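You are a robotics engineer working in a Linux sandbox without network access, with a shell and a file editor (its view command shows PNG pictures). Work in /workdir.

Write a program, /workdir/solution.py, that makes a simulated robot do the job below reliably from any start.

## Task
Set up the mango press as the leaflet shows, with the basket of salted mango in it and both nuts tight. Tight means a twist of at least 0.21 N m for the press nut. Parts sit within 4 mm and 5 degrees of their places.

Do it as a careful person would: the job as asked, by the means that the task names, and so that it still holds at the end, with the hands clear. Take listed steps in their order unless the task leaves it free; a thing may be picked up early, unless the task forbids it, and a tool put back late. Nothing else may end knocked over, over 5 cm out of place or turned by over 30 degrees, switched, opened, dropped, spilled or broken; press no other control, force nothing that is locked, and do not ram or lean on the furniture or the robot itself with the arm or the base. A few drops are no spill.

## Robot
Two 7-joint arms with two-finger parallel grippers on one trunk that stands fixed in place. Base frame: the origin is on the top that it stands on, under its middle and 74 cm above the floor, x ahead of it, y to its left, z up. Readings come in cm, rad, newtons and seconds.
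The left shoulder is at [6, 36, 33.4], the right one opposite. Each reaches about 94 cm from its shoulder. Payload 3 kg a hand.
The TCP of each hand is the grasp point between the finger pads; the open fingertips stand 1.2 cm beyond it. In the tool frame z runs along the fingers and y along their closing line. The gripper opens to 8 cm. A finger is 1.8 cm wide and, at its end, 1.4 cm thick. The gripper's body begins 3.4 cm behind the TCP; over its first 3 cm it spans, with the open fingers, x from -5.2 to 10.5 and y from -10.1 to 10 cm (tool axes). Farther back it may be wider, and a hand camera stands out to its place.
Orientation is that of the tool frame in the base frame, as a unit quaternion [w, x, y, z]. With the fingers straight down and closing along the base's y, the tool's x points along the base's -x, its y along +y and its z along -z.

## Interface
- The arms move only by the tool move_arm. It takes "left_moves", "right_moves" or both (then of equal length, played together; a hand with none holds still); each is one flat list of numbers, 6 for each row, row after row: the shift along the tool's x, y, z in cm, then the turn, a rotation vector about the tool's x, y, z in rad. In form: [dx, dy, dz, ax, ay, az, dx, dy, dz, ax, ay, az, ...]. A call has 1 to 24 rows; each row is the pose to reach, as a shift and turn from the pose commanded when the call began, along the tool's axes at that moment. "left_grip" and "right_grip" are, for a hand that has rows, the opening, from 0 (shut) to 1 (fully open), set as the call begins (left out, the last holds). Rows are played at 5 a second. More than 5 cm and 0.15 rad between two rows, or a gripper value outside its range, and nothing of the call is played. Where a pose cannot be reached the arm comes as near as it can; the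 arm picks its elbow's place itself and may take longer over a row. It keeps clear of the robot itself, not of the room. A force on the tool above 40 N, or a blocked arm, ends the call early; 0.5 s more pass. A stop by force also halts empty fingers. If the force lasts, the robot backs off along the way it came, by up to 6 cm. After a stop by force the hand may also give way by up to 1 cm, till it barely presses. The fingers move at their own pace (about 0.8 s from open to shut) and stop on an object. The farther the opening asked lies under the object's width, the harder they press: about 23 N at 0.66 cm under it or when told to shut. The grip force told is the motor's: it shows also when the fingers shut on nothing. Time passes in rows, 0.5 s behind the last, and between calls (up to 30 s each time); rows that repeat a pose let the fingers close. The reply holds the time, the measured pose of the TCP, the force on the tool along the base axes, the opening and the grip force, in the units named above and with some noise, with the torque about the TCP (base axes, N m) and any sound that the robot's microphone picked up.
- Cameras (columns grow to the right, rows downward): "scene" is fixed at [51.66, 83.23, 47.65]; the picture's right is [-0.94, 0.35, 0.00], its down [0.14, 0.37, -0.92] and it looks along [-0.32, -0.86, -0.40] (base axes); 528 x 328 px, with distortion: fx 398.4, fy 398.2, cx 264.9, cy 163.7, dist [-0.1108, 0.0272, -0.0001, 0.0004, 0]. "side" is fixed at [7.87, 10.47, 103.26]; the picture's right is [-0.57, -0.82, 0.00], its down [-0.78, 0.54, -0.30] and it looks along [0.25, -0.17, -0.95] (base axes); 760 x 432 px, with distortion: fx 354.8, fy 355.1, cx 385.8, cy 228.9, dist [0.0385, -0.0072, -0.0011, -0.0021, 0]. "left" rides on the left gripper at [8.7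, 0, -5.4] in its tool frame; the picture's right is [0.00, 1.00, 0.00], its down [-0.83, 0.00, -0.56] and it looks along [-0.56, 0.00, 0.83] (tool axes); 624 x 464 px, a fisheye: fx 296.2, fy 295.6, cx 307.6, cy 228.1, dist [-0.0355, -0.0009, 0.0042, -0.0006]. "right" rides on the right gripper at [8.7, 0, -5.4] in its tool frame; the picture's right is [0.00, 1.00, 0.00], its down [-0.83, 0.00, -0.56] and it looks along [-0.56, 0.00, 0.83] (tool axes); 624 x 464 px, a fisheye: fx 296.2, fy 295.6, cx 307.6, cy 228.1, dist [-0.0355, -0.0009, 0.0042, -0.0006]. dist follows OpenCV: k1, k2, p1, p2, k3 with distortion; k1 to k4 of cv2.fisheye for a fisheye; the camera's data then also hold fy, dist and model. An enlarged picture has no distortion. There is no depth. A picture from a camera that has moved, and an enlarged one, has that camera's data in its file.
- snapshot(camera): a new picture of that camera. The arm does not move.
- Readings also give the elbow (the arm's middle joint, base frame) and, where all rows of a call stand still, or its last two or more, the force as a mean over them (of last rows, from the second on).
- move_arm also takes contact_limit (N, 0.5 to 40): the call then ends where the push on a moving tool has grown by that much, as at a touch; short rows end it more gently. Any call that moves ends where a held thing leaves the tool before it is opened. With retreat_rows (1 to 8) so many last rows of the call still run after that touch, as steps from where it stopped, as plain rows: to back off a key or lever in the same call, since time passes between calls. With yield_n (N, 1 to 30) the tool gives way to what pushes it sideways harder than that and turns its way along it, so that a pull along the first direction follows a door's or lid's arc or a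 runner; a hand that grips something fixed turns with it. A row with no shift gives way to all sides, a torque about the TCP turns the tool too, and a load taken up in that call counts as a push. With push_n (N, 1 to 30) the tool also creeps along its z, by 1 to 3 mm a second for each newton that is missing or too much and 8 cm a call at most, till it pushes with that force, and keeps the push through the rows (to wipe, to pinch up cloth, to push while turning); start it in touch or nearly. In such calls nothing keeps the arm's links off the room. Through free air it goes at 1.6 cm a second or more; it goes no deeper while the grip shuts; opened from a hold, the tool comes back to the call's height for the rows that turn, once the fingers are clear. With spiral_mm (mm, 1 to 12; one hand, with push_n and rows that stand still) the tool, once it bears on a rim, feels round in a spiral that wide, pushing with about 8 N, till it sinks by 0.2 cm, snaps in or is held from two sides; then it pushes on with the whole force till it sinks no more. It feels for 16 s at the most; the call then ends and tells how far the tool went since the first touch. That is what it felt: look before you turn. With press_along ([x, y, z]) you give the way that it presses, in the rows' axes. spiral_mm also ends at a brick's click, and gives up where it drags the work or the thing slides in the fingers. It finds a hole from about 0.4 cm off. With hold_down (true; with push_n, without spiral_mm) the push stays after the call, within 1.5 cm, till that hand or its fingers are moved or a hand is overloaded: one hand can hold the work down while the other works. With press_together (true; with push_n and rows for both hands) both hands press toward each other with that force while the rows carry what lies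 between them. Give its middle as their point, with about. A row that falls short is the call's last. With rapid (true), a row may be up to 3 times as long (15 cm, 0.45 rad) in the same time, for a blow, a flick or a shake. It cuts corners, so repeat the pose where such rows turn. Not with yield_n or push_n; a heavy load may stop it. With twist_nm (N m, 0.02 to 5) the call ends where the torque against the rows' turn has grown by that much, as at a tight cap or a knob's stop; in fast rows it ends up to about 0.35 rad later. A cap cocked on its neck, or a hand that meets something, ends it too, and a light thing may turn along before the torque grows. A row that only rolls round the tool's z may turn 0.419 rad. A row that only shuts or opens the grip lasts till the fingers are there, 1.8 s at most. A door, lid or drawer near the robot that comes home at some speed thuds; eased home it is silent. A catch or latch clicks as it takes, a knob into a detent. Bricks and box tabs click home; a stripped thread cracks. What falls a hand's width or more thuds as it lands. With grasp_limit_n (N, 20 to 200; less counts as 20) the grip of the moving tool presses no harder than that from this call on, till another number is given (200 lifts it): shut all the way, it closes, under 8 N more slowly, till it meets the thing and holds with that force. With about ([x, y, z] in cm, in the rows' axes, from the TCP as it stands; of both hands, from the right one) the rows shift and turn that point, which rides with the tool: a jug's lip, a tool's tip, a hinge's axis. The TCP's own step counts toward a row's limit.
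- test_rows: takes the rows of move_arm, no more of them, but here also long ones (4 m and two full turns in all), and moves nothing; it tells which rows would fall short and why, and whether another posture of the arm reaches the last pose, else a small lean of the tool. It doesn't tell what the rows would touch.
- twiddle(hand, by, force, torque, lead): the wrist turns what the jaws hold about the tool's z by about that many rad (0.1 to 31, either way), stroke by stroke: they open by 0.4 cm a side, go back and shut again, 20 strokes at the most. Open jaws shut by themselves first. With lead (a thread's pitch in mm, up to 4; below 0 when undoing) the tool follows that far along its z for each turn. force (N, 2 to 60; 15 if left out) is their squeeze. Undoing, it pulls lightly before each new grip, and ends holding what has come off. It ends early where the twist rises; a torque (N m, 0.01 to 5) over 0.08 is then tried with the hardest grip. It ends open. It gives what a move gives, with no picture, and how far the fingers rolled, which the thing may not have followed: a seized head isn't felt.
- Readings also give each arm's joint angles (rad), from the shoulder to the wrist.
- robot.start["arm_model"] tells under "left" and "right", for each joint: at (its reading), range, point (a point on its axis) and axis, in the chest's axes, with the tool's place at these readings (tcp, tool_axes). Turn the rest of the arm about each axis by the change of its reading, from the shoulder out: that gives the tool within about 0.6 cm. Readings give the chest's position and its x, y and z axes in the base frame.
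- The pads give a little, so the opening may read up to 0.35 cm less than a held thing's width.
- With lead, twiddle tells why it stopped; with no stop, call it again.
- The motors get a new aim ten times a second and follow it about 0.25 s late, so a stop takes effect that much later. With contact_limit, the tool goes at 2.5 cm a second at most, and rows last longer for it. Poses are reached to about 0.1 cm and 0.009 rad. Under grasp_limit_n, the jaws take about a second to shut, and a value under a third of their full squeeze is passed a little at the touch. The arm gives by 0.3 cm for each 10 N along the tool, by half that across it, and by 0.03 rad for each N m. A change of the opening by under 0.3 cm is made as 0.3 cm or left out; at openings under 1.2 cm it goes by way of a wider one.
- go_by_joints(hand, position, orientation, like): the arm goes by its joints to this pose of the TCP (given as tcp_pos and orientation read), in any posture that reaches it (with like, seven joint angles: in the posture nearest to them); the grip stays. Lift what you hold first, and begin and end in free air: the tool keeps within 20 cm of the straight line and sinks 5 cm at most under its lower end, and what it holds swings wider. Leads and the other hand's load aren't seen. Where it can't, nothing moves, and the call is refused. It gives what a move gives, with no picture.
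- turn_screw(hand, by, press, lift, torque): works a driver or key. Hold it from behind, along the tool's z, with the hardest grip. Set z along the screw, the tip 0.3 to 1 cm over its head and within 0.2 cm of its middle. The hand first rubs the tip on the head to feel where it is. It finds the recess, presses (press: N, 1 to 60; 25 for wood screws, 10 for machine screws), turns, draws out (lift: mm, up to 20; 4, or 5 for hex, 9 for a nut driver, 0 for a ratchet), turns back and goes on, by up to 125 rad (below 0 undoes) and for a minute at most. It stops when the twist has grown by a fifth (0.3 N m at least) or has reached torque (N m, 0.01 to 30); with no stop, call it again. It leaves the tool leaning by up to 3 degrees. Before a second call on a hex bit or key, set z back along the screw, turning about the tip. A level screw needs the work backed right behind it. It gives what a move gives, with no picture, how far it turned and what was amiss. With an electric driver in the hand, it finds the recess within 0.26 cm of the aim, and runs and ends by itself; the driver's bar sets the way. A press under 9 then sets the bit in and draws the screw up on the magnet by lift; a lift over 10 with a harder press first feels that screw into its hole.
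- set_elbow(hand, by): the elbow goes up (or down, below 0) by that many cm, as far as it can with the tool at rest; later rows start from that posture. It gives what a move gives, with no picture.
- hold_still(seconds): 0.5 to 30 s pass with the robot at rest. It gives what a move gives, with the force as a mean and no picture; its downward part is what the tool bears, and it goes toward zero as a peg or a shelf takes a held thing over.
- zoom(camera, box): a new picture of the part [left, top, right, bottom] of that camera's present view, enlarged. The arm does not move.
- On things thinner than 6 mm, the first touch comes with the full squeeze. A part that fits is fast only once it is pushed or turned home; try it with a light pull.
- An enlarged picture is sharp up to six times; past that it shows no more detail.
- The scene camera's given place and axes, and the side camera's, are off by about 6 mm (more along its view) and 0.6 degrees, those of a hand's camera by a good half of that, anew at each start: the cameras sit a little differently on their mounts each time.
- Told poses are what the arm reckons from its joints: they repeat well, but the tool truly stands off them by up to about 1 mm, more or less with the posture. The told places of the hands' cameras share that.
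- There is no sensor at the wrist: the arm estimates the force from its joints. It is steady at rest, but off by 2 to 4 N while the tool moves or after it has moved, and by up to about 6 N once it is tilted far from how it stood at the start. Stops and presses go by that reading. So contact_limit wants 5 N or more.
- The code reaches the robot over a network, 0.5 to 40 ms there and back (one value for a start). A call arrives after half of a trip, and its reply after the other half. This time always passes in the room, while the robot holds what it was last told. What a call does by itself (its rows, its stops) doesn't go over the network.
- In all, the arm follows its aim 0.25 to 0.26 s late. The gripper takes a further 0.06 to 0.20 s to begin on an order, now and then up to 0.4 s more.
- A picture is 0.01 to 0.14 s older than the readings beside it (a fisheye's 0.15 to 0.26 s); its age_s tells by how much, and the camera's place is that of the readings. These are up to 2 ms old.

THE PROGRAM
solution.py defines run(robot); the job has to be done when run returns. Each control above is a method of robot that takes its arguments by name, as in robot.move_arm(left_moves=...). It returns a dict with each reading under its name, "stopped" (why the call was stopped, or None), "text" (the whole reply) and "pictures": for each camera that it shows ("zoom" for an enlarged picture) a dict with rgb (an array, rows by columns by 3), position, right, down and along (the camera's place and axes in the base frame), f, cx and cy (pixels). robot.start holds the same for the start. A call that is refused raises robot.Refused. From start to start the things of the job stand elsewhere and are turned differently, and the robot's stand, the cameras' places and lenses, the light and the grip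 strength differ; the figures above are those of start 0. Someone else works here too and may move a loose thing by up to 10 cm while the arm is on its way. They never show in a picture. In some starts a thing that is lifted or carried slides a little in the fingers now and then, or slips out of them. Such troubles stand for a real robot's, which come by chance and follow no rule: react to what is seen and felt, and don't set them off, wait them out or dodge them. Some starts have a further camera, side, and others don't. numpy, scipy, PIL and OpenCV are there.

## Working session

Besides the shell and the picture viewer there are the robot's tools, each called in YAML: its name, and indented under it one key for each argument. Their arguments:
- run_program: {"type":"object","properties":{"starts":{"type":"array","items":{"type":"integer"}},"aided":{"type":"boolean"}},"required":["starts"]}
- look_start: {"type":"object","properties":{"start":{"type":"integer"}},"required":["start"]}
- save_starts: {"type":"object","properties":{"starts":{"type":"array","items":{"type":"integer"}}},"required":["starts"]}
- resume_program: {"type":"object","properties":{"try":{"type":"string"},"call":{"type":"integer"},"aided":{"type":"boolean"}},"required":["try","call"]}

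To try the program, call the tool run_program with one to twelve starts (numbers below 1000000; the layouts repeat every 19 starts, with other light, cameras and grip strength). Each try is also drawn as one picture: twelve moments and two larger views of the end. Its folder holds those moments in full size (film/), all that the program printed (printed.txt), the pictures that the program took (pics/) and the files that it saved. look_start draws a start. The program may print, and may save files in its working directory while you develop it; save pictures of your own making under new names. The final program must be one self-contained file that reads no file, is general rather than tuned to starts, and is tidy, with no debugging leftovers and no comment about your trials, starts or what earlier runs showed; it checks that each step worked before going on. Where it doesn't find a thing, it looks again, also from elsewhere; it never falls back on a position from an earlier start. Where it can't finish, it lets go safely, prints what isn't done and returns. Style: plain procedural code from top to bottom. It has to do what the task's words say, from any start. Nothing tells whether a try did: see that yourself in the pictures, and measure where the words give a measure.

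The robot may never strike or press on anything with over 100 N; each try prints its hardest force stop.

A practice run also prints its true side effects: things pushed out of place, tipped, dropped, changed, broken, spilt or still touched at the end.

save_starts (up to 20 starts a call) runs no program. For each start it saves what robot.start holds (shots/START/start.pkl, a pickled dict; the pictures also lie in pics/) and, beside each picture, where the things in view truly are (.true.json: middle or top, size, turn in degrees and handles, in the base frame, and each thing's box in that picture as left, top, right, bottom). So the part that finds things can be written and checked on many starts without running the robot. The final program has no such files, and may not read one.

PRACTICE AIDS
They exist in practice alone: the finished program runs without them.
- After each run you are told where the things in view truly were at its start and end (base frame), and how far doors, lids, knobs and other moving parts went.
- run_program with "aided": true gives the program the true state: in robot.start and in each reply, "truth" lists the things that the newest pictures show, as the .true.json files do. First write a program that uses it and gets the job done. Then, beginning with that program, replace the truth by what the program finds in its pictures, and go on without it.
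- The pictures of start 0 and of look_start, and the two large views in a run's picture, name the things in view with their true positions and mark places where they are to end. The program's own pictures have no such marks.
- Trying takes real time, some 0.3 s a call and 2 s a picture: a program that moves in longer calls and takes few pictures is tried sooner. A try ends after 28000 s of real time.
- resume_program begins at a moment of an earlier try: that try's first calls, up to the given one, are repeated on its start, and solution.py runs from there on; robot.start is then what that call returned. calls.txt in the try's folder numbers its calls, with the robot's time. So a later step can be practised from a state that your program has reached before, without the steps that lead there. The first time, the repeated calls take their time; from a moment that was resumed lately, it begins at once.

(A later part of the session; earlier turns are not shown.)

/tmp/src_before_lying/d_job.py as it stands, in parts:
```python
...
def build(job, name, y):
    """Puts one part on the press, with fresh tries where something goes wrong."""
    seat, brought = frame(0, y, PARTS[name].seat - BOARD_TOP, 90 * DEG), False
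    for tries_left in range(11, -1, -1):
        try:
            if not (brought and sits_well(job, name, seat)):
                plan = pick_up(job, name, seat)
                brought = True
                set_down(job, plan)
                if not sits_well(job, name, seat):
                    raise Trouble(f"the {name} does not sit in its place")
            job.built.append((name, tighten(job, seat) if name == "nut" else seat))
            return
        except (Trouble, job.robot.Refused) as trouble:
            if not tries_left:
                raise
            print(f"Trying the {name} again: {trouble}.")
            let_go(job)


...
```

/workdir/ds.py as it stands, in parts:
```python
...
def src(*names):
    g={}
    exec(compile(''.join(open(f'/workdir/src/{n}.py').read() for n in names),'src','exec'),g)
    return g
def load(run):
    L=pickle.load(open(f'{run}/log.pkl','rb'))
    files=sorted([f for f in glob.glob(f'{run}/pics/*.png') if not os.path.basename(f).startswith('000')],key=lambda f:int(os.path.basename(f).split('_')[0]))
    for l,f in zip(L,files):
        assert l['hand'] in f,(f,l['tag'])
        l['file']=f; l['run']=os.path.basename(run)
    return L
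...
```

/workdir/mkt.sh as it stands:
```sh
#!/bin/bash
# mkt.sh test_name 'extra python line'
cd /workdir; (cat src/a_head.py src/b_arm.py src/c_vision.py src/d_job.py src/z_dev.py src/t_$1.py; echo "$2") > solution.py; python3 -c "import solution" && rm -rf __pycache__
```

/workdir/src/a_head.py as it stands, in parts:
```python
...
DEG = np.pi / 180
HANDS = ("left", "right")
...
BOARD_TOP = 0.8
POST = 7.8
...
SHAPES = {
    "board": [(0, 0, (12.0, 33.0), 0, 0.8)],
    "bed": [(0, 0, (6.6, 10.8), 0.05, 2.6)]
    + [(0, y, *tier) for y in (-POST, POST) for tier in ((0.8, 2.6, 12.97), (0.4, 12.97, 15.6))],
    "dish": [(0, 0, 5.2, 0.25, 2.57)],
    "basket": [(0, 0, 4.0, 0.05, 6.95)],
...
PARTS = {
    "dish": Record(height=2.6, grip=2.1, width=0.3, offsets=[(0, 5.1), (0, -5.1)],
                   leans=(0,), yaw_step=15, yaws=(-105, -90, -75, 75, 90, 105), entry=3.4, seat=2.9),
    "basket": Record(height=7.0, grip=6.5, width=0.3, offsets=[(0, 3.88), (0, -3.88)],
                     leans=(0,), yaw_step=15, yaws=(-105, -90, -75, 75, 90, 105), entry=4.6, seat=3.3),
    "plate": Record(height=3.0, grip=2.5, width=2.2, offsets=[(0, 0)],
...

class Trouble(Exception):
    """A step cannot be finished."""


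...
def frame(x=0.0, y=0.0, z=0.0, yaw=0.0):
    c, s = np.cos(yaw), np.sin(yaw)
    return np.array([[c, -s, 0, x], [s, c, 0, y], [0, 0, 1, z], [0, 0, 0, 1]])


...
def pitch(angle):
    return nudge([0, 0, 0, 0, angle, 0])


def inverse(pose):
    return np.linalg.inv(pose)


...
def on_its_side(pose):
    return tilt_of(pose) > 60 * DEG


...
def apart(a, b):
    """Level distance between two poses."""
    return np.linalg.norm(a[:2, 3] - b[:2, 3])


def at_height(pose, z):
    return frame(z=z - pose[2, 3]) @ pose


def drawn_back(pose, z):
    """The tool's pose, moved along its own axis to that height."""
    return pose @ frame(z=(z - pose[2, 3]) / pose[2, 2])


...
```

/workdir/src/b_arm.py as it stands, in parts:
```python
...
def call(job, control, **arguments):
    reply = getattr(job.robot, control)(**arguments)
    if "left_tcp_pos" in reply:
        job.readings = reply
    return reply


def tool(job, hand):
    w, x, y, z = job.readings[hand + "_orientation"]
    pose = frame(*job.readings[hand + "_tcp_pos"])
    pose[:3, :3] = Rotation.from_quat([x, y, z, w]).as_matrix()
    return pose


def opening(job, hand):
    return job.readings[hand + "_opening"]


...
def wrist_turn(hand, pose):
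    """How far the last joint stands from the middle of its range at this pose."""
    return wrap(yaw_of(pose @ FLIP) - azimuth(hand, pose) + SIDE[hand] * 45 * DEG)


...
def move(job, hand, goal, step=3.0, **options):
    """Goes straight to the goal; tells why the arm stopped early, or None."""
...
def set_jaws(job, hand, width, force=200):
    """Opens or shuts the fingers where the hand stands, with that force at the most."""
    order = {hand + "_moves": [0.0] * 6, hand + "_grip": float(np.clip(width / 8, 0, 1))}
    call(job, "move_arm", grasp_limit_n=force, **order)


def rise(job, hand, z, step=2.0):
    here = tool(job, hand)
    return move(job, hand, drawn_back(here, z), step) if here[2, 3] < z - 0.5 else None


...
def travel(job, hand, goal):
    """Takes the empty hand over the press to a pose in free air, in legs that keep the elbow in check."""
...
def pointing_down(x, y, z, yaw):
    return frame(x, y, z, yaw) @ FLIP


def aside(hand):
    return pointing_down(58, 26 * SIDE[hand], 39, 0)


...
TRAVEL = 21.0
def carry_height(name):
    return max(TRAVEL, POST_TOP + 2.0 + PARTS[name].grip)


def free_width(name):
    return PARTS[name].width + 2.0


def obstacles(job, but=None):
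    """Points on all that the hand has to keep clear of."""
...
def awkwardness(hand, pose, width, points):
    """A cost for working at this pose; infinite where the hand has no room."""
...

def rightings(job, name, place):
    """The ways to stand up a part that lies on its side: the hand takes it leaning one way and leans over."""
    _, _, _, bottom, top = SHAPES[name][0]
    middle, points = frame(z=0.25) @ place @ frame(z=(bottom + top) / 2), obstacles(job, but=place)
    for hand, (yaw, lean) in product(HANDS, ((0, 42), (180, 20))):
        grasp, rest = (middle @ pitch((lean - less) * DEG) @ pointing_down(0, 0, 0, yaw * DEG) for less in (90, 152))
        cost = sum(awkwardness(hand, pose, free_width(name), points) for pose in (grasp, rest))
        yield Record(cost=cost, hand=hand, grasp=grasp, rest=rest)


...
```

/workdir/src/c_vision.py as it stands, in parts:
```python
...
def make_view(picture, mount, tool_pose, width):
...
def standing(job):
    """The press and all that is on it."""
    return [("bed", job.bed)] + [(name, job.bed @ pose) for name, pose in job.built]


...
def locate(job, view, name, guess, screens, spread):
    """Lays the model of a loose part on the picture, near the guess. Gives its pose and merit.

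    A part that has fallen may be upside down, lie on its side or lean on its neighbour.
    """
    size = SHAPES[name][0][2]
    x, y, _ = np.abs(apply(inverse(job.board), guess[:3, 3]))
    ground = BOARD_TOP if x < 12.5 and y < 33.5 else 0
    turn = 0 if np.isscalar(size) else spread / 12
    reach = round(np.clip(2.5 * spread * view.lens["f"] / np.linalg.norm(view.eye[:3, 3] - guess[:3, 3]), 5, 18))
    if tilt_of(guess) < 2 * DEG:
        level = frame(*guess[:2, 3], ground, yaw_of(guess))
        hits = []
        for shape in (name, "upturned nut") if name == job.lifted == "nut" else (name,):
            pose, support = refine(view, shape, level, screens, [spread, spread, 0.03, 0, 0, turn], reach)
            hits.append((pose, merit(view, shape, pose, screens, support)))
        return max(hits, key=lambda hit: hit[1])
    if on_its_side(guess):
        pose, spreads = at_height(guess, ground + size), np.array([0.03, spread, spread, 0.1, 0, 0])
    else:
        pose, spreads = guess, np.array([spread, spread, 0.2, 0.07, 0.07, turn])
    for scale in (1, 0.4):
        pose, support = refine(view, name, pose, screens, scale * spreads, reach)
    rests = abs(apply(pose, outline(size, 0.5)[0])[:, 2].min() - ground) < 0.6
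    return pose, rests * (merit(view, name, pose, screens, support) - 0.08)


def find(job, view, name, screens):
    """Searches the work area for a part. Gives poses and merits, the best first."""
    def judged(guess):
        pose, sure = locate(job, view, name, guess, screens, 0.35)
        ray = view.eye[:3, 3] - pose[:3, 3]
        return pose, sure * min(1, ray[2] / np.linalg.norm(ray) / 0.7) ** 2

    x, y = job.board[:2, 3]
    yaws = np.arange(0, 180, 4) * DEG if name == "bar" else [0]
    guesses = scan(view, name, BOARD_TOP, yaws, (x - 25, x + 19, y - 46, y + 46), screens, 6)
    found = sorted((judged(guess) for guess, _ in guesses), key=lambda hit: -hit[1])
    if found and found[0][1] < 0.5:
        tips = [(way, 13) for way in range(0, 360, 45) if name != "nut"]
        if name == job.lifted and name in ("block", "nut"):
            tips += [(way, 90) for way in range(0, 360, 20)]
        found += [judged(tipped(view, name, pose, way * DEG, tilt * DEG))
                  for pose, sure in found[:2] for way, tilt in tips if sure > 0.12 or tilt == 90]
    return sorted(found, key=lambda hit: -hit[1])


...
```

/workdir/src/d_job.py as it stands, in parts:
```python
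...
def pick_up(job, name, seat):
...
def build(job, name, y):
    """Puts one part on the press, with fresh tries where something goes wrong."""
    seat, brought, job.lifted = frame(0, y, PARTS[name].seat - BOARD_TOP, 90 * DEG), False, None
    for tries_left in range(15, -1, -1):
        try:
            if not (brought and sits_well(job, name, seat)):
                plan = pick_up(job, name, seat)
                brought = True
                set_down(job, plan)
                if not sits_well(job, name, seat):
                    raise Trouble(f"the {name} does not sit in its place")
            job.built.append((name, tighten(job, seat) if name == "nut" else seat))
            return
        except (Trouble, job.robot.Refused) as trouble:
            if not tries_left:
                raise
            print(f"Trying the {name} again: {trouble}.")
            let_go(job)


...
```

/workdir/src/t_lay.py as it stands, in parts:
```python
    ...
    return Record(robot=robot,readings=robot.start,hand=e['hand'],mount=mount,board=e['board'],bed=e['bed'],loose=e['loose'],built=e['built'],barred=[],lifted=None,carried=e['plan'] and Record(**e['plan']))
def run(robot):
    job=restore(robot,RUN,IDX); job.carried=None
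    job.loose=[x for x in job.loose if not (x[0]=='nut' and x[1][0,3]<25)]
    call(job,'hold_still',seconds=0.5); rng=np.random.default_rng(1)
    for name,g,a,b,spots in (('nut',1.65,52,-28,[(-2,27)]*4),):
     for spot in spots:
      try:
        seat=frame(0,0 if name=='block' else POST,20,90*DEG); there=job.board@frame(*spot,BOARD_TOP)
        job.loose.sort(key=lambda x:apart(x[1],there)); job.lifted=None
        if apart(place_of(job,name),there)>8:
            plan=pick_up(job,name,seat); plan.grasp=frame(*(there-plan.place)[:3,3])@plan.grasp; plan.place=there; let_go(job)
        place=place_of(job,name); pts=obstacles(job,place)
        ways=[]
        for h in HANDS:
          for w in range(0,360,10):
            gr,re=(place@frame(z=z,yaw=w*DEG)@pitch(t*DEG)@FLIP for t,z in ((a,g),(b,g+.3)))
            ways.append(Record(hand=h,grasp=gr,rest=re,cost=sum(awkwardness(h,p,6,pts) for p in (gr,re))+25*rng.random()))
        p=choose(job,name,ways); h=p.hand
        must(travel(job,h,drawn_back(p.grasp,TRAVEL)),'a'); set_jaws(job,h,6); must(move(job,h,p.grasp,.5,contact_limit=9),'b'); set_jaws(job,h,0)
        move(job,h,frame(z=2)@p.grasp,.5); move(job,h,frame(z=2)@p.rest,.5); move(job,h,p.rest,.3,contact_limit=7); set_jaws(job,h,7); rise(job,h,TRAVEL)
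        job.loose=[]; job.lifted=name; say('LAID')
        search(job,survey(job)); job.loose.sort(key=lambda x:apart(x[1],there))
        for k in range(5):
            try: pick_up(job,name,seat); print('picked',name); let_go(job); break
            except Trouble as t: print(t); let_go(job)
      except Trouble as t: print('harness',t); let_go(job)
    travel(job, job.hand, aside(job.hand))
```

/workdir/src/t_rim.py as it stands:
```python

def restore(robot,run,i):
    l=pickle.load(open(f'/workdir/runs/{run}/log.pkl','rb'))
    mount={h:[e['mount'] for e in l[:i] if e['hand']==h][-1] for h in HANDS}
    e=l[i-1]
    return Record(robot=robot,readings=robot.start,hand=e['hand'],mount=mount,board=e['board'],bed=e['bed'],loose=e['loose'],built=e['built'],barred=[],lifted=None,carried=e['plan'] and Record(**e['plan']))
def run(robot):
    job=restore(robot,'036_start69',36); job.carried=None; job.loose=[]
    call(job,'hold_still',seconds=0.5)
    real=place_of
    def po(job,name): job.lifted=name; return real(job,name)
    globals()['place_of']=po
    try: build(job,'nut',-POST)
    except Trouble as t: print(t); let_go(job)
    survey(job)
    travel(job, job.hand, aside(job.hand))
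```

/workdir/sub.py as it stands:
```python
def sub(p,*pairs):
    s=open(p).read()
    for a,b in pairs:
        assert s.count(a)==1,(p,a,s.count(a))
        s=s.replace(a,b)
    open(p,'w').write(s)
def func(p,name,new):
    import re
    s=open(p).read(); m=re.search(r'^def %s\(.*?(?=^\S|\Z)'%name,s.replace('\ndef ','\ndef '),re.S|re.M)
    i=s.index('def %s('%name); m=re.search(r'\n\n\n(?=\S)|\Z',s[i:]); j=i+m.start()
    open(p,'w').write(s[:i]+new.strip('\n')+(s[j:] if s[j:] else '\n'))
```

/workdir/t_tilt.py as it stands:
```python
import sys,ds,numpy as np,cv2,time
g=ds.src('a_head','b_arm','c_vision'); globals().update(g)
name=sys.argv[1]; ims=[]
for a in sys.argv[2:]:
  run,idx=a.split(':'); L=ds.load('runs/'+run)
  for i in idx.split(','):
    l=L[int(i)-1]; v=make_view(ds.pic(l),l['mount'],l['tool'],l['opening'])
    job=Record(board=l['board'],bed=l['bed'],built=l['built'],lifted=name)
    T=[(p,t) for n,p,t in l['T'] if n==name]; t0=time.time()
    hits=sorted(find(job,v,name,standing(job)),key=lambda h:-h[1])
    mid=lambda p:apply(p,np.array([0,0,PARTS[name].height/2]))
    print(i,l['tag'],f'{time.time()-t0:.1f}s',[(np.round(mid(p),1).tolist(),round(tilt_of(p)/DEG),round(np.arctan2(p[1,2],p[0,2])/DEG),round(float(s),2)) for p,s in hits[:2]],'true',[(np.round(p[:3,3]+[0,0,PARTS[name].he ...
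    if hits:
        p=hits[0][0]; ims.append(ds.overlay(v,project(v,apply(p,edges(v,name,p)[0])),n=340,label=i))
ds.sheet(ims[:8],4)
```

```bash
cd /workdir; grep -v "  grip\|  press" runs/041_start60/log.txt | cut -c1-230 | head -60
```

```text
[234 p0] PLAN nut left [30.52, -25.77, 2.15] -170 -> -120 lean 0 cost 3.9 room 3.2
[242 p1]   locate nut [30.23, -25.87, 0.8] 0.71 err [-0.27, -0.17, 0.0] tilt 0 yaw -90
[254 p2]   locate nut [30.3, -25.83, 0.79] 0.63 err [-0.2, -0.13, -0.01] tilt 0 yaw -90
[264 p3]   held upturned nut [-0.09, 0.08, 1.02] [-0.03, 0.05, 0.0] foot 19.97 0.33 open 2.89 
[264 p3]   held nut [-0.17, 0.08, 1.51] [-0.03, 0.02, -0.0] foot 19.48 0.58 open 2.89 err [-0.36, -0.1, -0.12] tilt 0 yaw -91
[264 p3] LET GO None
[280 p3] SOUND heard: thud
[283 p3] go_by_joints ('left', [-1.2, 65.89, 44.3], [-14.69, 40.9, 58.2], [0.23, -0.97, -0.01, 3.02, 0.0, 1.09, -2.74]) 
[290 p3]   no: right hand would fall short: row 3, 4 (row 3: the arm would meet the other arm; short by 21.1 cm and 1.047 rad
[290 p3]   no: right hand would fall short: row 3, 4 (row 3: the arm would meet the other arm; short by 24.1 cm and 1.065 rad
[290 p3]   no: right hand would fall short: row 3, 4 (row 3: the arm would meet the other arm; short by 26.3 cm and 0.96 rad;
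[290 p3]   no: right hand would fall short: row 3, 4 (row 3: the arm would meet the other arm; short by 25.4 cm and 1.012 rad
[290 p3]   no: right hand would fall short: row 1, 2, 3 (row 1: the arm would meet the other arm; short by 5.4 cm and 0.087 r
[290 p3]   no: right hand would fall short: row 1, 2, 3 (row 1: the arm would meet the other arm; short by 3.6 cm and 0.052 r
[290 p3]   no: right hand would fall short: row 3, 4 (row 3: the arm would meet the other arm; short by 15.9 cm and 0.873 rad
[290 p3]   no: left hand would fall short: row 2, 3, 4 (row 2: the arm would meet the robot's body; short by 2.0 cm and 0.122
[290 p3]   no: left hand would fall short: row 3, 4 (row 3: the arm would meet the robot's body; short by 16.8 cm and 1.03 ra
[290 p3]   no: left hand would fall short: row 3, 4 (row 3: joint 4 at its end (1 is at the shoulder); short by 4.6 cm and 0.
[290 p3]   no: left hand would fall short: row 2, 3, 4 (row 2: the arm would meet the robot's body; short by 4.0 cm and 0.244
[290 p3]   no: left hand would fall short: row 2, 3, 4, 5, 6, 7, 8 (row 2: the arm would meet the robot's body; short by 0.6 
[290 p3]   no: left hand would fall short: row 3, 4 (row 3: the arm would meet the robot's body; short by 4.6 cm and 0.279 ra
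[290 p3]   no: left hand would fall short: row 3, 4 (row 3: the arm would meet the robot's body; short by 4.6 cm and 0.279 ra
[290 p3]   no: left hand would fall short: row 3, 4 (row 3: joint 2, 4 at its end (1 is at the shoulder); short by 12.5 cm an
[290 p3]   no: left hand would fall short: row 3, 4 (row 3: the arm would meet the robot's body; short by 7.5 cm and 0.489 ra
[290 p3] LET GO neither hand can get at the nut
[299 p5] stock True [('bar', [23.74, -19.0, 0.8]), ('block', [22.21, 13.59, 0.8]), ('nut', [31.09, 30.0, 0.8]), ('nut', [22.29, -3.81, 0.8])]
[310 p5]   no: right hand would fall short: row 2, 3 (row 2: the arm would meet the other arm; short by 22.2 cm and 0.593 rad
[310 p5]   no: right hand would fall short: row 2, 3 (row 2: the arm would meet the other arm; short by 18.4 cm and 0.541 rad
[310 p5]   no: right hand would fall short: row 2, 3 (row 2: the arm would meet the other arm; short by 25.3 cm and 0.593 rad
[310 p5]   no: right hand would fall short: row 2, 3 (row 2: the arm would meet the robot's body; short by 11.7 cm and 0.401 
[310 p5]   no: right hand would fall short: row 2, 3 (row 2: the arm would meet the other arm; short by 28.3 cm and 0.576 rad
[310 p5]   no: right hand would fall short: row 1, 2, 3 (row 1: the arm would meet the other arm; short by 4.9 cm and 0.07 ra
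[312 p5] go_by_joints ('right', [0.31, -43.49, 64.7], [-1.3, -37.81, 65.2], [0.24, -0.49, -0.01, 2.54, 0.0, 1.09, -1.34]) 
[316 p5]   no: left hand would fall short: row 3, 4 (row 3: joint 4 at its end (1 is at the shoulder); short by 17.4 cm and 1
[316 p5]   no: left hand would fall short: row 2, 3, 4, 5, 6, 7, 8 (row 2: the arm would meet the robot's body; short by 0.5 
[316 p5]   no: left hand would fall short: row 3, 4 (row 3: joint 2, 4 at its end (1 is at the shoulder); short by 11.7 cm an
[316 p5]   no: left hand would fall short: row 2, 3, 4 (row 2: the arm would meet the robot's body; short by 3.7 cm and 0.227
[316 p5]   no: left hand would fall short: row 3, 4 (row 3: the arm would meet the robot's body; short by 4.0 cm and 0.244 ra
[316 p5]   no: left hand would fall short: row 2, 3, 4 (row 2: joint 4 at its end (1 is at the shoulder); short by 2.9 cm and
[316 p5] PLAN nut left [31.09, 30.0, 2.45] 70 -> 70 lean 52 cost 42.6 room 4.2
[346 p5] LAID
[354 p5] go_by_joints ('left', [-22.19, 19.81, 35.71], [-11.69, 37.51, 60.8], [0.36, -0.77, 0.62, 2.84, -0.02, 1.18, 2.02]) 
[360 p5] go_by_joints ('left', [-2.22, 49.6, 61.91], [-6.01, 39.68, 63.6], [0.3, -0.65, -0.01, 2.73, 0.07, 0.96, -0.67]) 
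[368 p7] stock False [('bar', [23.74, -18.98, 0.8]), ('block', [22.16, 13.57, 0.8]), ('nut', [22.3, -3.83, 0.8])]
[383 p7] go_by_joints ('right', [-5.21, -35.0, 64.1], [-2.4, -40.4, 64.7], [0.5, -0.55, 0.02, 2.66, 0.01, 1.03, 0.03]) 
[385 p8] stock False [('bar', [23.74, -18.98, 0.8]), ('block', [22.11, 13.89, 0.8]), ('nut', [22.34, -3.82, 0.8])]
[400 p9] stock False [('bar', [23.74, -18.98, 0.8]), ('block', [22.21, 13.72, 0.8]), ('nut', [22.34, -3.82, 0.8])]
[423 p10] stock False [('bar', [23.74, -18.98, 0.8]), ('block', [22.21, 13.72, 0.8]), ('nut', [22.34, -3.82, 0.8])]
[448 p11] stock False [('bar', [23.74, -18.98, 0.8]), ('block', [22.21, 13.72, 0.8]), ('nut', [22.34, -3.82, 0.8])]
[474 p11] PLAN nut left [22.34, -3.82, 2.29] -15 -> -120 lean 10 cost 10.6 room 0.7
[481 p12]   locate nut [22.43, -3.8, 0.8] 0.7 err [0.03, 0.0, 0.0] tilt 0 yaw 80
[492 p13]   locate nut [22.47, -3.86, 0.79] 0.54 err [0.07, -0.06, -0.01] tilt 0 yaw 80
[504 p14]   held upturned nut [0.27, 0.01, 1.09] [0.01, 0.15, -0.0] foot 19.82 0.31 open 2.94 
[504 p14]   held nut [0.17, 0.04, 1.59] [-0.04, 0.41, 0.0] foot 19.34 0.62 open 2.94 err [0.14, -0.1, -0.06] tilt 0 yaw 80
[504 p14] LET GO None
[511 p14]   stop move_arm stopped in row 24 (left hand): the held thing left the tool; the commanded pose is now the measured one [21.34, -3.45, 9.1] [1.6, -1.0, 1.4]
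[514 p14] PLAN nut left [22.47, -3.86, 2.28] -15 -> -120 lean 10 cost 10.4 room 0.7
[518 p15]   locate nut [21.87, -3.65, 0.8] 0.07 err [0.67, -0.15, -0.0] tilt 0 yaw 92
[518 p15] LET GO the nut has been moved
[518 p15] PLAN nut left [21.18, -3.49, 2.15] -15 -> -60 lean 0 cost 5.3 room 1.5
```

```bash
cd /workdir; grep -v "  grip\|  press\|  no:" runs/041_start60/log.txt | cut -c1-200 | tail -n +36; python3 t_tilt.py nut 041_start60:6,7,8,9,10,11
```

```text
[543 p18]   held nut [-0.28, -0.0, 1.47] [0.03, 0.46, -0.0] foot 19.52 0.69 open 2.87 err [0.12, -0.02, -0.08] tilt 0 yaw 91
[543 p18] LET GO None
[556 p18] SOUND heard: thud
[561 p18] go_by_joints ('left', [-11.91, 9.6, 40.61], [-14.69, 40.7, 58.19], [0.22, -0.96, 0.0, 3.02, 0.0, 1.09, -0.04]) 
[564 p18] LET GO neither hand can get at the nutTraceback (most recent call last):
  File "/workdir/t_tilt.py", line 5, in <module>
    run,idx=a.split(':'); L=ds.load('runs/'+run)
                            ~~~~~~~^^^^^^^^^^^^^
  File "/workdir/ds.py", line 10, in load
    assert l['hand'] in f,(f,l['tag'])
           ^^^^^^^^^^^^^^
AssertionError: ('runs/041_start60/pics/197_right.png', 'aim_grasp')
```

View /workdir/runs/041_start60/film.png

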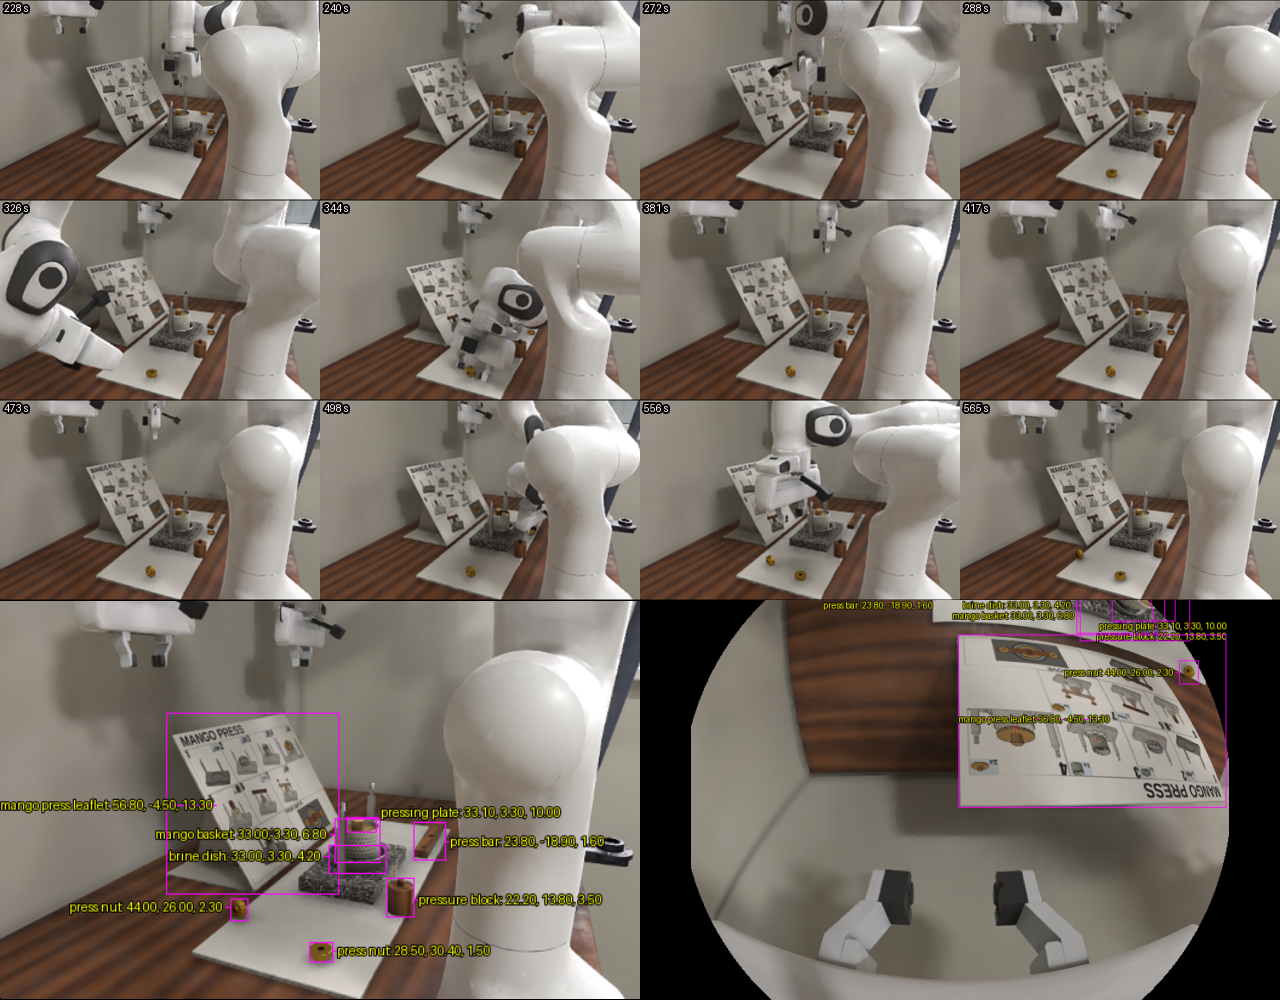

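```bash
cd /workdir
python3 - <<'P'
from sub import *
func('src/d_job.py','let_go','''def put_back(job, plan):
    """Takes the held part back to where it stood, or else straight down till it rests."""
    hand, here, stopped = plan.hand, tool(job, plan.hand), None
    height = max(carry_height(plan.name), here[2, 3])
    if apart(here, drawn_back(plan.grasp, here[2, 3])) > 1:
        stopped = move(job, hand, at_height(here, height), 1.0) or move(job, hand, drawn_back(plan.grasp, height), 2.0)
    if not stopped:
        move(job, hand, plan.grasp, 0.5, contact_limit=8)
    elif "left the tool" not in stopped:
        move(job, hand, at_height(tool(job, hand), plan.grasp[2, 3]), 0.5, contact_limit=8)


def let_go(job):
    """Puts back what the working hand still holds, and takes the hand up."""
    plan, hand = job.carried, job.hand
    if plan:
        call(job, "hold_still", seconds=1.5)
        if opening(job, hand) > 0.04 and np.linalg.norm((tool(job, hand) - plan.grasp)[:3, 3]) > 0.5:
            put_back(job, plan)
        set_jaws(job, hand, free_width(plan.name))
        job.carried = None
        job.loose.insert(0, (plan.name, plan.place))
    rise(job, hand, TRAVEL)
''')
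sub('src/d_job.py',("seat, brought, job.lifted = frame(0, y, PARTS[name].seat - BOARD_TOP, 90 * DEG), False, None","seat, brought = frame(0, y, PARTS[name].seat - BOARD_TOP, 90 * DEG), False"))
sub('src/t_lay.py',("[(-2,27)]*4","[(-2,26.7)]*4"),
("    job.loose=[x for x in job.loose if not (x[0]=='nut' and x[1][0,3]<25)]\n","    job.built+=[('nut',inverse(job.bed)@x[1]) for x in job.loose if x[0]=='nut' and x[1][0,3]<25]\n    job.loose=[x for x in job.loose if not (x[0]=='nut' and x[1][0,3]<25)]\n"),
("plan.grasp=frame(*(there-plan.place)[:3,3])@plan.grasp;","plan.grasp=pointing_down(*there[:2,3],2.15,-1.0);"),("; job.lifted=None\n","\n"))
P
./mkt.sh lay "RUN='032_start60';IDX=29"
```

```text
(no output)
```

resume_program:
  try: "032_start60"
  call: 168
  aided: true

```text
start 60: the program ran to its end; ended at 366 s after 150 calls; force stops 0; side effects: none; picture: runs/042_start60/film.png
truly, at the start (base frame, cm): brine dish middle [38.2, 22.8, 2.1], turned -90.0 degrees; mango basket middle [38.8, -16.2, 4.3], turned -90.0 degrees; pressing plate middle [26.0, 21.8, 2.3], turned -90.0 degrees; pressure block middle [22.2, 13.8, 3.5], turned -158.0 degrees; press bar middle [23.8, -18.9, 1.6], turned -90.0 degrees; press nut middle [22.4, -3.8, 1.5], turned 80.0 degrees; press nut middle [30.5, -25.7, 1.5], turned -90.0 degrees; mango press leaflet middle [56.8, -4.5, 13.3], turned -89.0 degrees; press bed middle [33.0, 3.3, 8.6], turned -90.0 degrees; press work board middle [33.0, 3.3, 0.4], turned -90.0 degrees
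truly, at the end (base frame, cm): brine dish middle [33.0, 3.3, 4.2], turned -78.0 degrees; mango basket middle [33.0, 3.3, 6.8], turned -91.0 degrees; pressing plate middle [33.1, 3.3, 10.0], turned -99.0 degrees; pressure block middle [22.2, 13.8, 3.5], turned -158.0 degrees; press bar middle [23.8, -18.9, 1.6], turned -90.0 degrees; press nut middle [22.4, -3.8, 1.5], turned 80.0 degrees; press nut middle [30.8, 30.1, 1.5], turned 18.0 degrees; mango press leaflet middle [56.8, -4.5, 13.3], turned -89.0 degrees
harness while lifting the nut: stopped in row 4 (left hand): the held thing left the tool
harness neither hand can get at the nut
harness neither hand can get at the nut
harness neither hand can get at the nut
```

```bash
cd /workdir; python3 - <<'P'
from sub import *
sub('src/t_lay.py',("[(-2,26.7)]*4","[(6,25)]*4"),("def run(robot):","_ob=obstacles\ndef obstacles(job,but=None):\n    p=_ob(job,but); return p[(p[:,0]<45)|(p[:,1]<13)]\ndef run(robot):"),("2.15,-1.0)","2.15,-0.7)"))
P
./mkt.sh lay "RUN='032_start60';IDX=29"
```

```text
(no output)
```

resume_program:
  try: "032_start60"
  call: 168
  aided: true

```text
start 60: the program ran to its end; ended at 697 s after 180 calls; force stops 0; side effects: none; picture: runs/043_start60/film.png
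truly, at the start (base frame, cm): brine dish middle [38.2, 22.8, 2.1], turned -90.0 degrees; mango basket middle [38.8, -16.2, 4.3], turned -90.0 degrees; pressing plate middle [26.0, 21.8, 2.3], turned -90.0 degrees; pressure block middle [22.2, 13.8, 3.5], turned -158.0 degrees; press bar middle [23.8, -18.9, 1.6], turned -90.0 degrees; press nut middle [22.4, -3.8, 1.5], turned 80.0 degrees; press nut middle [30.5, -25.7, 1.5], turned -90.0 degrees; mango press leaflet middle [56.8, -4.5, 13.3], turned -89.0 degrees; press bed middle [33.0, 3.3, 8.6], turned -90.0 degrees; press work board middle [33.0, 3.3, 0.4], turned -90.0 degrees
truly, at the end (base frame, cm): brine dish middle [33.0, 3.3, 4.2], turned -78.0 degrees; mango basket middle [33.0, 3.3, 6.8], turned -91.0 degrees; pressing plate middle [33.1, 3.3, 10.0], turned -99.0 degrees; pressure block middle [22.2, 13.8, 3.5], turned -158.0 degrees; press bar middle [23.8, -18.9, 1.6], turned -90.0 degrees; press nut middle [22.4, -3.8, 1.5], turned 80.0 degrees; press nut middle [36.6, 29.0, 2.3], turned 177.0 degrees; mango press leaflet middle [56.8, -4.5, 13.3], turned -89.0 degrees; press bed middle [33.0, 3.3, 8.6], turned -90.0 degrees; press work board middle [33.0, 3.3, 0.4], turned -90.0 degrees
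neither hand can get at the nut
neither hand can get at the nut
neither hand can get at the nut
neither hand can get at the nut
neither hand can get at the nut
harness neither hand can get at the nut
harness neither hand can get at the nut
harness neither hand can get at the nut
```

```bash
cd /workdir; grep -v "  grip\|  press\|go_by" runs/043_start60/log.txt | cut -c1-230 | sed -n 6,24p; python3 - <<'P'
import ds,numpy as np,pickle
g=ds.src('a_head','b_arm'); globals().update(g)
e=pickle.load(open('runs/043_start60/log.pkl','rb'))[-1]
job=Record(bed=e['bed'],board=e['board'],built=e['built'],loose=[])
for w in range(-180,180,30):
  place=frame(36.6,29,2.27,w*DEG)@pitch(np.pi/2)
  print(w,[(c.hand[0],round(float(c.cost)),round(wrist_turn(c.hand,c.grasp)/DEG)) for c in rightings(job,'nut',place) if c.cost<1e9])
P
```

```text
[264 p3] LET GO None
[285 p3] PLAN nut left [38.85, 28.24, 2.45] 90 -> 90 lean 52 cost 11.1 room 9.3
[313 p3]   stop move_arm stopped in row 4 (left hand): the arm was blocked (forearm on something outside); the commanded pose is now th [38.84, 28.27, 4.16] [0.5, -0.8, 1.8]
[317 p3] LAID
[339 p5] stock True [('bar', [23.77, -18.98, 0.8]), ('block', [22.21, 13.61, 0.8]), ('nut', [22.26, -3.55, 2.27])]
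[339 p5] LET GO neither hand can get at the nut
[354 p7] stock False [('bar', [23.76, -18.99, 0.8]), ('block', [22.2, 13.56, 0.8]), ('nut', [36.71, 29.46, 2.27])]
[373 p8] stock False [('bar', [23.76, -18.99, 0.8]), ('block', [22.08, 13.88, 0.8]), ('nut', [36.68, 29.95, 2.27])]
[391 p9] stock True [('bar', [23.76, -18.99, 0.8]), ('block', [22.19, 13.72, 0.8]), ('nut', [22.65, -4.52, 2.27])]
[391 p9] LET GO neither hand can get at the nut
[417 p11] stock True [('bar', [23.75, -18.95, 0.8]), ('block', [22.18, 13.58, 0.8]), ('nut', [22.78, -3.16, 2.27])]
[417 p11] LET GO neither hand can get at the nut
[429 p13] stock False [('bar', [23.77, -19.0, 0.8]), ('block', [22.16, 13.53, 0.8]), ('nut', [22.28, -3.6, 2.27])]
[448 p14] stock False [('bar', [23.77, -19.0, 0.8]), ('block', [22.07, 13.88, 0.8]), ('nut', [22.28, -3.6, 2.27])]
[464 p15] stock True [('bar', [23.77, -19.0, 0.8]), ('block', [22.2, 13.72, 0.8]), ('nut', [22.68, -4.5, 2.27])]
[464 p15] LET GO neither hand can get at the nut
[488 p17] stock True [('bar', [23.76, -18.97, 0.8]), ('block', [22.19, 13.55, 0.8]), ('nut', [22.24, -3.56, 2.27])]
[488 p17] LET GO neither hand can get at the nut
[500 p19] stock False [('bar', [23.75, -18.97, 0.8]), ('block', [22.17, 13.57, 0.8]), ('nut', [21.72, -4.07, 2.27])]
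-180 []
-150 [('l', 24, -91)]
-120 []
-90 [('l', 29, 149)]
-60 [('l', 29, 179)]
-30 []
0 []
30 []
60 []
90 [('l', 28, 146)]
120 [('l', 25, 177)]
150 [('l', 32, -153), ('r', 16, 40)]
```

```bash
cd /workdir
python3 - <<'P'
from sub import *
func('src/b_arm.py','rightings','''def rightings(job, name, place):
    """The ways to stand up a part that lies on its side: the hand takes it leaning one way and leans over."""
    _, _, _, bottom, top = SHAPES[name][0]
    middle, points = frame(z=0.25) @ place @ frame(z=(bottom + top) / 2), obstacles(job, but=place)
    for hand, (yaw, *leans) in product(HANDS, RIGHTINGS[name]):
        grasp, rest = (middle @ pitch((lean - 90) * DEG) @ pointing_down(0, 0, 0, yaw * DEG) for lean in leans)
        cost = sum(awkwardness(hand, pose, free_width(name), points) for pose in (grasp, rest))
        yield Record(cost=cost, hand=hand, grasp=grasp, rest=rest)
''')
sub('src/a_head.py',('''

class Trouble''','''
# How a part that lies on its side is stood up: the hand's yaw to its axis, its first and its last lean.
RIGHTINGS = {"block": [(0, 42, -20), (180, 20, -42)],
             "nut": [(0, 16, -16), (0, 32, 0), (180, 16, -16), (180, 0, -32)]}


class Trouble'''))
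sub('src/c_vision.py',('if name == job.lifted and name in ("block", "nut"):','if name == job.lifted and name in RIGHTINGS:'))
s=open('src/t_rim.py').read()
head=s[:s.index('def run(robot)')]
open('src/t_rim2.py','w').write(head+'''_scan=scan
def scan(*a): return [h for h in _scan(*a) if apart(h[0],frame(22.4,-3.8))>5]
def run(robot):
    job=restore(robot,'043_start60',4); job.carried=None; job.loose=[]; job.lifted='nut'
    call(job,'hold_still',seconds=0.5)
    for k in range(6):
        try: pick_up(job,'nut',frame(0,POST,20,90*DEG)); print('picked'); let_go(job); break
        except Trouble as t: print(t); let_go(job)
    travel(job, job.hand, aside(job.hand))
''')
P
python3 - <<'P'
import ds,numpy as np,pickle
g=ds.src('a_head','b_arm'); globals().update(g)
e=pickle.load(open('runs/043_start60/log.pkl','rb'))[-1]
job=Record(bed=e['bed'],board=e['board'],built=e['built'],loose=[])
for xy in ((36.6,29),(36.7,-22),(24,-5)):
  print([len([c for c in rightings(job,'nut',frame(*xy,2.27,w*DEG)@pitch(np.pi/2)) if c.cost<1e9 and abs(wrist_turn(c.hand,c.grasp))<155*DEG]) for w in range(-180,180,30)])
P
./mkt.sh rim2 ""; awk '$2>311 && $2<324' runs/043_start60/calls.txt | tr '\n' ';'
```

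```text
[5, 5, 4, 4, 2, 5, 4, 3, 3, 4, 3, 8]
[5, 8, 3, 2, 3, 3, 4, 5, 2, 2, 4, 5]
[0, 0, 0, 0, 0, 0, 0, 0, 0, 0, 0, 0]
214 311.8 s move_arm;215 312.9 s move_arm;216 314.6 s move_arm;217 317.1 s move_arm;218 318.4 s move_arm;
```

resume_program:
  try: "043_start60"
  call: 217
  aided: true

```text
start 60: the program crashed; ended at 318 s after 0 calls; force stops 0; side effects: none; picture: runs/044_start60/film.png
truly, at the start (base frame, cm): brine dish middle [38.2, 22.8, 2.1], turned -90.0 degrees; mango basket middle [38.8, -16.2, 4.3], turned -90.0 degrees; pressing plate middle [26.0, 21.8, 2.3], turned -90.0 degrees; pressure block middle [22.2, 13.8, 3.5], turned -158.0 degrees; press bar middle [23.8, -18.9, 1.6], turned -90.0 degrees; press nut middle [22.4, -3.8, 1.5], turned 80.0 degrees; press nut middle [30.5, -25.7, 1.5], turned -90.0 degrees; mango press leaflet middle [56.8, -4.5, 13.3], turned -89.0 degrees; press bed middle [33.0, 3.3, 8.6], turned -90.0 degrees; press work board middle [33.0, 3.3, 0.4], turned -90.0 degrees
truly, at the end (base frame, cm): brine dish middle [33.0, 3.3, 4.2], turned -78.0 degrees; mango basket middle [33.0, 3.3, 6.8], turned -91.0 degrees; pressing plate middle [33.1, 3.3, 10.0], turned -99.0 degrees; pressure block middle [22.2, 13.8, 3.5], turned -158.0 degrees; press bar middle [23.8, -18.9, 1.6], turned -90.0 degrees; press nut middle [22.4, -3.8, 1.5], turned 80.0 degrees; press nut middle [38.3, 30.0, 2.3], turned -1.0 degrees; press bed middle [33.0, 3.3, 8.6], turned -90.0 degrees; press work board middle [33.0, 3.3, 0.4], turned -90.0 degrees; mango press leaflet middle [56.8, -4.5, 13.3], turned -89.0 degrees
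Traceback (most recent call last):
  File "solution.py", line 1338, in run
    job=restore(robot,'043_start60',4); job.carried=None; job.loose=[]; job.lifted='nut'
  File "solution.py", line 1332, in restore
    mount={h:[e['mount'] for e in l[:i] if e['hand']==h][-1] for h in HANDS}
             ~~~~~~~~~~~~~~~~~~~~~~~~~~~~~~~~~~~~~~~~~~~^^^^
IndexError: list index out of range
```

```bash
cd /workdir; sed -i "s/restore(robot,'043_start60',4)/restore(robot,'043_start60',5); job.hand='left'/" src/t_rim2.py; ./mkt.sh rim2 ""
```

```text
(no output)
```

resume_program:
  try: "043_start60"
  call: 217
  aided: true

```text
start 60: the program ran to its end; ended at 889 s after 172 calls; force stops 0; side effects: none; picture: runs/045_start60/film.png
truly, at the start (base frame, cm): brine dish middle [38.2, 22.8, 2.1], turned -90.0 degrees; mango basket middle [38.8, -16.2, 4.3], turned -90.0 degrees; pressing plate middle [26.0, 21.8, 2.3], turned -90.0 degrees; pressure block middle [22.2, 13.8, 3.5], turned -158.0 degrees; press bar middle [23.8, -18.9, 1.6], turned -90.0 degrees; press nut middle [22.4, -3.8, 1.5], turned 80.0 degrees; press nut middle [30.5, -25.7, 1.5], turned -90.0 degrees; mango press leaflet middle [56.8, -4.5, 13.3], turned -89.0 degrees; press bed middle [33.0, 3.3, 8.6], turned -90.0 degrees; press work board middle [33.0, 3.3, 0.4], turned -90.0 degrees
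truly, at the end (base frame, cm): brine dish middle [33.0, 3.3, 4.2], turned -78.0 degrees; mango basket middle [33.0, 3.3, 6.8], turned -91.0 degrees; pressing plate middle [33.1, 3.3, 10.0], turned -99.0 degrees; pressure block middle [22.2, 13.8, 3.5], turned -158.0 degrees; press bar middle [23.8, -18.9, 1.6], turned -90.0 degrees; press nut middle [22.4, -3.8, 1.5], turned 80.0 degrees; press nut middle [38.3, 30.0, 2.3], turned -1.0 degrees; mango press leaflet middle [56.8, -4.5, 13.3], turned -89.0 degrees
neither hand can get at the nut
neither hand can get at the nut
neither hand can get at the nut
neither hand can get at the nut
neither hand can get at the nut
neither hand can get at the nut
```

```bash
cd /workdir; grep -v "  grip\|  press\|go_by" runs/045_start60/log.txt | cut -c1-230 | head -16; ls runs/045_start60/pics | head -8
```

```text
[342 p2] stock False [('bar', [23.76, -18.98, 0.8]), ('block', [22.19, 13.58, 0.8])]
[363 p3] stock True [('bar', [23.76, -18.98, 0.8]), ('block', [22.12, 13.87, 0.8]), ('nut', [38.41, 31.08, 2.26])]
[363 p3] LET GO neither hand can get at the nut
[386 p5] stock False [('bar', [23.74, -18.97, 0.8]), ('block', [22.18, 13.58, 0.8])]
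[405 p6] stock False [('bar', [23.74, -18.97, 0.8]), ('block', [22.11, 13.87, 0.8]), ('nut', [38.15, 31.31, 2.26])]
[423 p7] stock False [('bar', [23.74, -18.97, 0.8]), ('block', [22.17, 13.73, 0.8]), ('nut', [38.31, 30.74, 2.27])]
[449 p8] stock False [('bar', [23.74, -18.97, 0.8]), ('block', [22.17, 13.73, 0.8]), ('nut', [38.31, 30.74, 2.27])]
[481 p9] stock True [('bar', [23.74, -18.97, 0.8]), ('block', [22.17, 13.73, 0.8]), ('nut', [38.23, 30.77, 2.27])]
[481 p9] LET GO neither hand can get at the nut
[517 p11] stock False [('bar', [23.75, -18.97, 0.8]), ('block', [22.2, 13.6, 0.8]), ('nut', [38.22, 30.55, 2.27])]
[536 p12] stock False [('bar', [23.75, -18.97, 0.8]), ('block', [22.11, 13.89, 0.8]), ('nut', [38.22, 30.55, 2.27])]
[553 p13] stock False [('bar', [23.75, -18.97, 0.8]), ('block', [22.22, 13.73, 0.8]), ('nut', [38.22, 30.75, 2.27])]
[579 p14] stock False [('bar', [23.75, -18.97, 0.8]), ('block', [22.22, 13.73, 0.8]), ('nut', [38.22, 30.75, 2.27])]
[609 p15] stock True [('bar', [23.75, -18.97, 0.8]), ('block', [22.22, 13.73, 0.8]), ('nut', [38.23, 30.76, 2.27])]
[609 p15] LET GO neither hand can get at the nut
[645 p17] stock False [('bar', [23.77, -18.99, 0.8]), ('block', [22.21, 13.57, 0.8])]
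265_left.json
265_left.png
267_right.json
267_right.png
277_right.json
277_right.png
284_left.json
284_left.png
```

```bash
cd /workdir; cat > t_lyfp.py <<'E'
import sys,ds,numpy as np,glob
from multiprocessing import Pool
src=''.join(open(f'/workdir/src/{n}.py').read() for n in('a_head','b_arm','c_vision'))
g={}; exec(src,g); globals().update(g)
def one(run):
    out=[]
    for l in ds.load(run):
        if l['tag'] not in('survey','search','aim_grasp') or l['board'] is None: continue
        v=make_view(ds.pic(l),l['mount'],l['tool'],l['opening'])
        for name in('block','nut'):
            if sum(n==name for n,_ in l['built'])>=(2 if name=='nut' else 1): continue
            job=Record(board=l['board'],bed=l['bed'],built=l['built'],lifted=name)
            hits=find(job,v,name,standing(job)+[x for x in l['loose'] if x[0]!=name])
            ly=[(s,p) for p,s in hits if on_its_side(p)]; up=[s for p,s in hits if not on_its_side(p)]
            if ly: out.append((round(ly[0][0],2),round(up[0],2),name,l['file'][5:],np.round(ly[0][1][:2,3]).tolist()))
    return out
if __name__=='__main__':
    with Pool(4) as p: r=sum(p.map(one,[d for d in sorted(glob.glob('runs/032*')+glob.glob('runs/027*')) if '69' not in d]),[])
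    print(len(r)); [print(x) for x in sorted(r,reverse=True)[:14]]
E
nproc; time python3 t_lyfp.py
```

```text
2
181
(np.float64(0.48), np.float64(0.21), 'block', '032_start59/pics/055_left.png', [54.0, 30.0])
(np.float64(0.43), np.float64(0.35), 'block', '032_start60/pics/108_right.png', [45.0, -27.0])
(np.float64(0.38), np.float64(0.26), 'block', '032_start41/pics/108_right.png', [47.0, -25.0])
(np.float64(0.36), np.float64(0.2), 'block', '027_start48/pics/108_right.png', [52.0, -28.0])
(np.float64(0.32), np.float64(0.24), 'block', '027_start42/pics/100_right.png', [24.0, -24.0])
(np.float64(0.32), np.float64(0.19), 'block', '032_start37/pics/067_right.png', [14.0, 19.0])
(np.float64(0.31), np.float64(0.27), 'block', '032_start73/pics/099_left.png', [25.0, 11.0])
(np.float64(0.29), np.float64(0.32), 'block', '027_start48/pics/100_right.png', [41.0, -31.0])
(np.float64(0.29), np.float64(0.25), 'block', '032_start59/pics/064_left.png', [45.0, 24.0])
(np.float64(0.28), np.float64(0.46), 'block', '032_start41/pics/100_right.png', [36.0, -31.0])
(np.float64(0.28), np.float64(0.42), 'block', '027_start44/pics/100_right.png', [37.0, -31.0])
(np.float64(0.28), np.float64(0.18), 'block', '027_start42/pics/054_right.png', [24.0, 33.0])
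(np.float64(0.27), np.float64(0.3), 'block', '027_start45/pics/094_right.png', [28.0, -27.0])
(np.float64(0.27), np.float64(0.24), 'block', '027_start45/pics/168_right.png', [29.0, 10.0])
real	3m48.620s
user	7m9.961s
sys	0m20.467s
```

```bash
cd /workdir
python3 - <<'P'
from sub import *
sub('src/c_vision.py',("support) - 0.08)","support) - (0 if name == \"nut\" else 0.08))"))
sub('src/t_rim2.py',("def run(robot):","_ob=obstacles\ndef obstacles(job,but=None):\n    p=_ob(job,but); return p[(p[:,0]<45)|(p[:,1]<13)]\ndef run(robot):"))
P
./mkt.sh rim2 ""; grep -n 'else 0.08' src/c_vision.py
```

```text
277:    return pose, rests * (merit(view, name, pose, screens, support) - (0 if name == "nut" else 0.08))
```

resume_program:
  try: "043_start60"
  call: 217
  aided: true

```text
start 60: the program ran to its end; ended at 472 s after 92 calls; force stops 0; side effects: none; picture: runs/046_start60/film.png
truly, at the start (base frame, cm): brine dish middle [38.2, 22.8, 2.1], turned -90.0 degrees; mango basket middle [38.8, -16.2, 4.3], turned -90.0 degrees; pressing plate middle [26.0, 21.8, 2.3], turned -90.0 degrees; pressure block middle [22.2, 13.8, 3.5], turned -158.0 degrees; press bar middle [23.8, -18.9, 1.6], turned -90.0 degrees; press nut middle [22.4, -3.8, 1.5], turned 80.0 degrees; press nut middle [30.5, -25.7, 1.5], turned -90.0 degrees; mango press leaflet middle [56.8, -4.5, 13.3], turned -89.0 degrees; press bed middle [33.0, 3.3, 8.6], turned -90.0 degrees; press work board middle [33.0, 3.3, 0.4], turned -90.0 degrees
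truly, at the end (base frame, cm): brine dish middle [33.0, 3.3, 4.2], turned -78.0 degrees; mango basket middle [33.0, 3.3, 6.8], turned -91.0 degrees; pressing plate middle [33.1, 3.3, 10.0], turned -99.0 degrees; pressure block middle [22.2, 13.8, 3.5], turned -158.0 degrees; press bar middle [23.8, -18.9, 1.6], turned -90.0 degrees; press nut middle [22.4, -3.8, 1.5], turned 80.0 degrees; press nut middle [38.3, 31.3, 1.5], turned 36.0 degrees; mango press leaflet middle [56.8, -4.5, 13.3], turned -89.0 degrees
the nut has been moved
the nut lay on its side
the nut has been moved
picked
```

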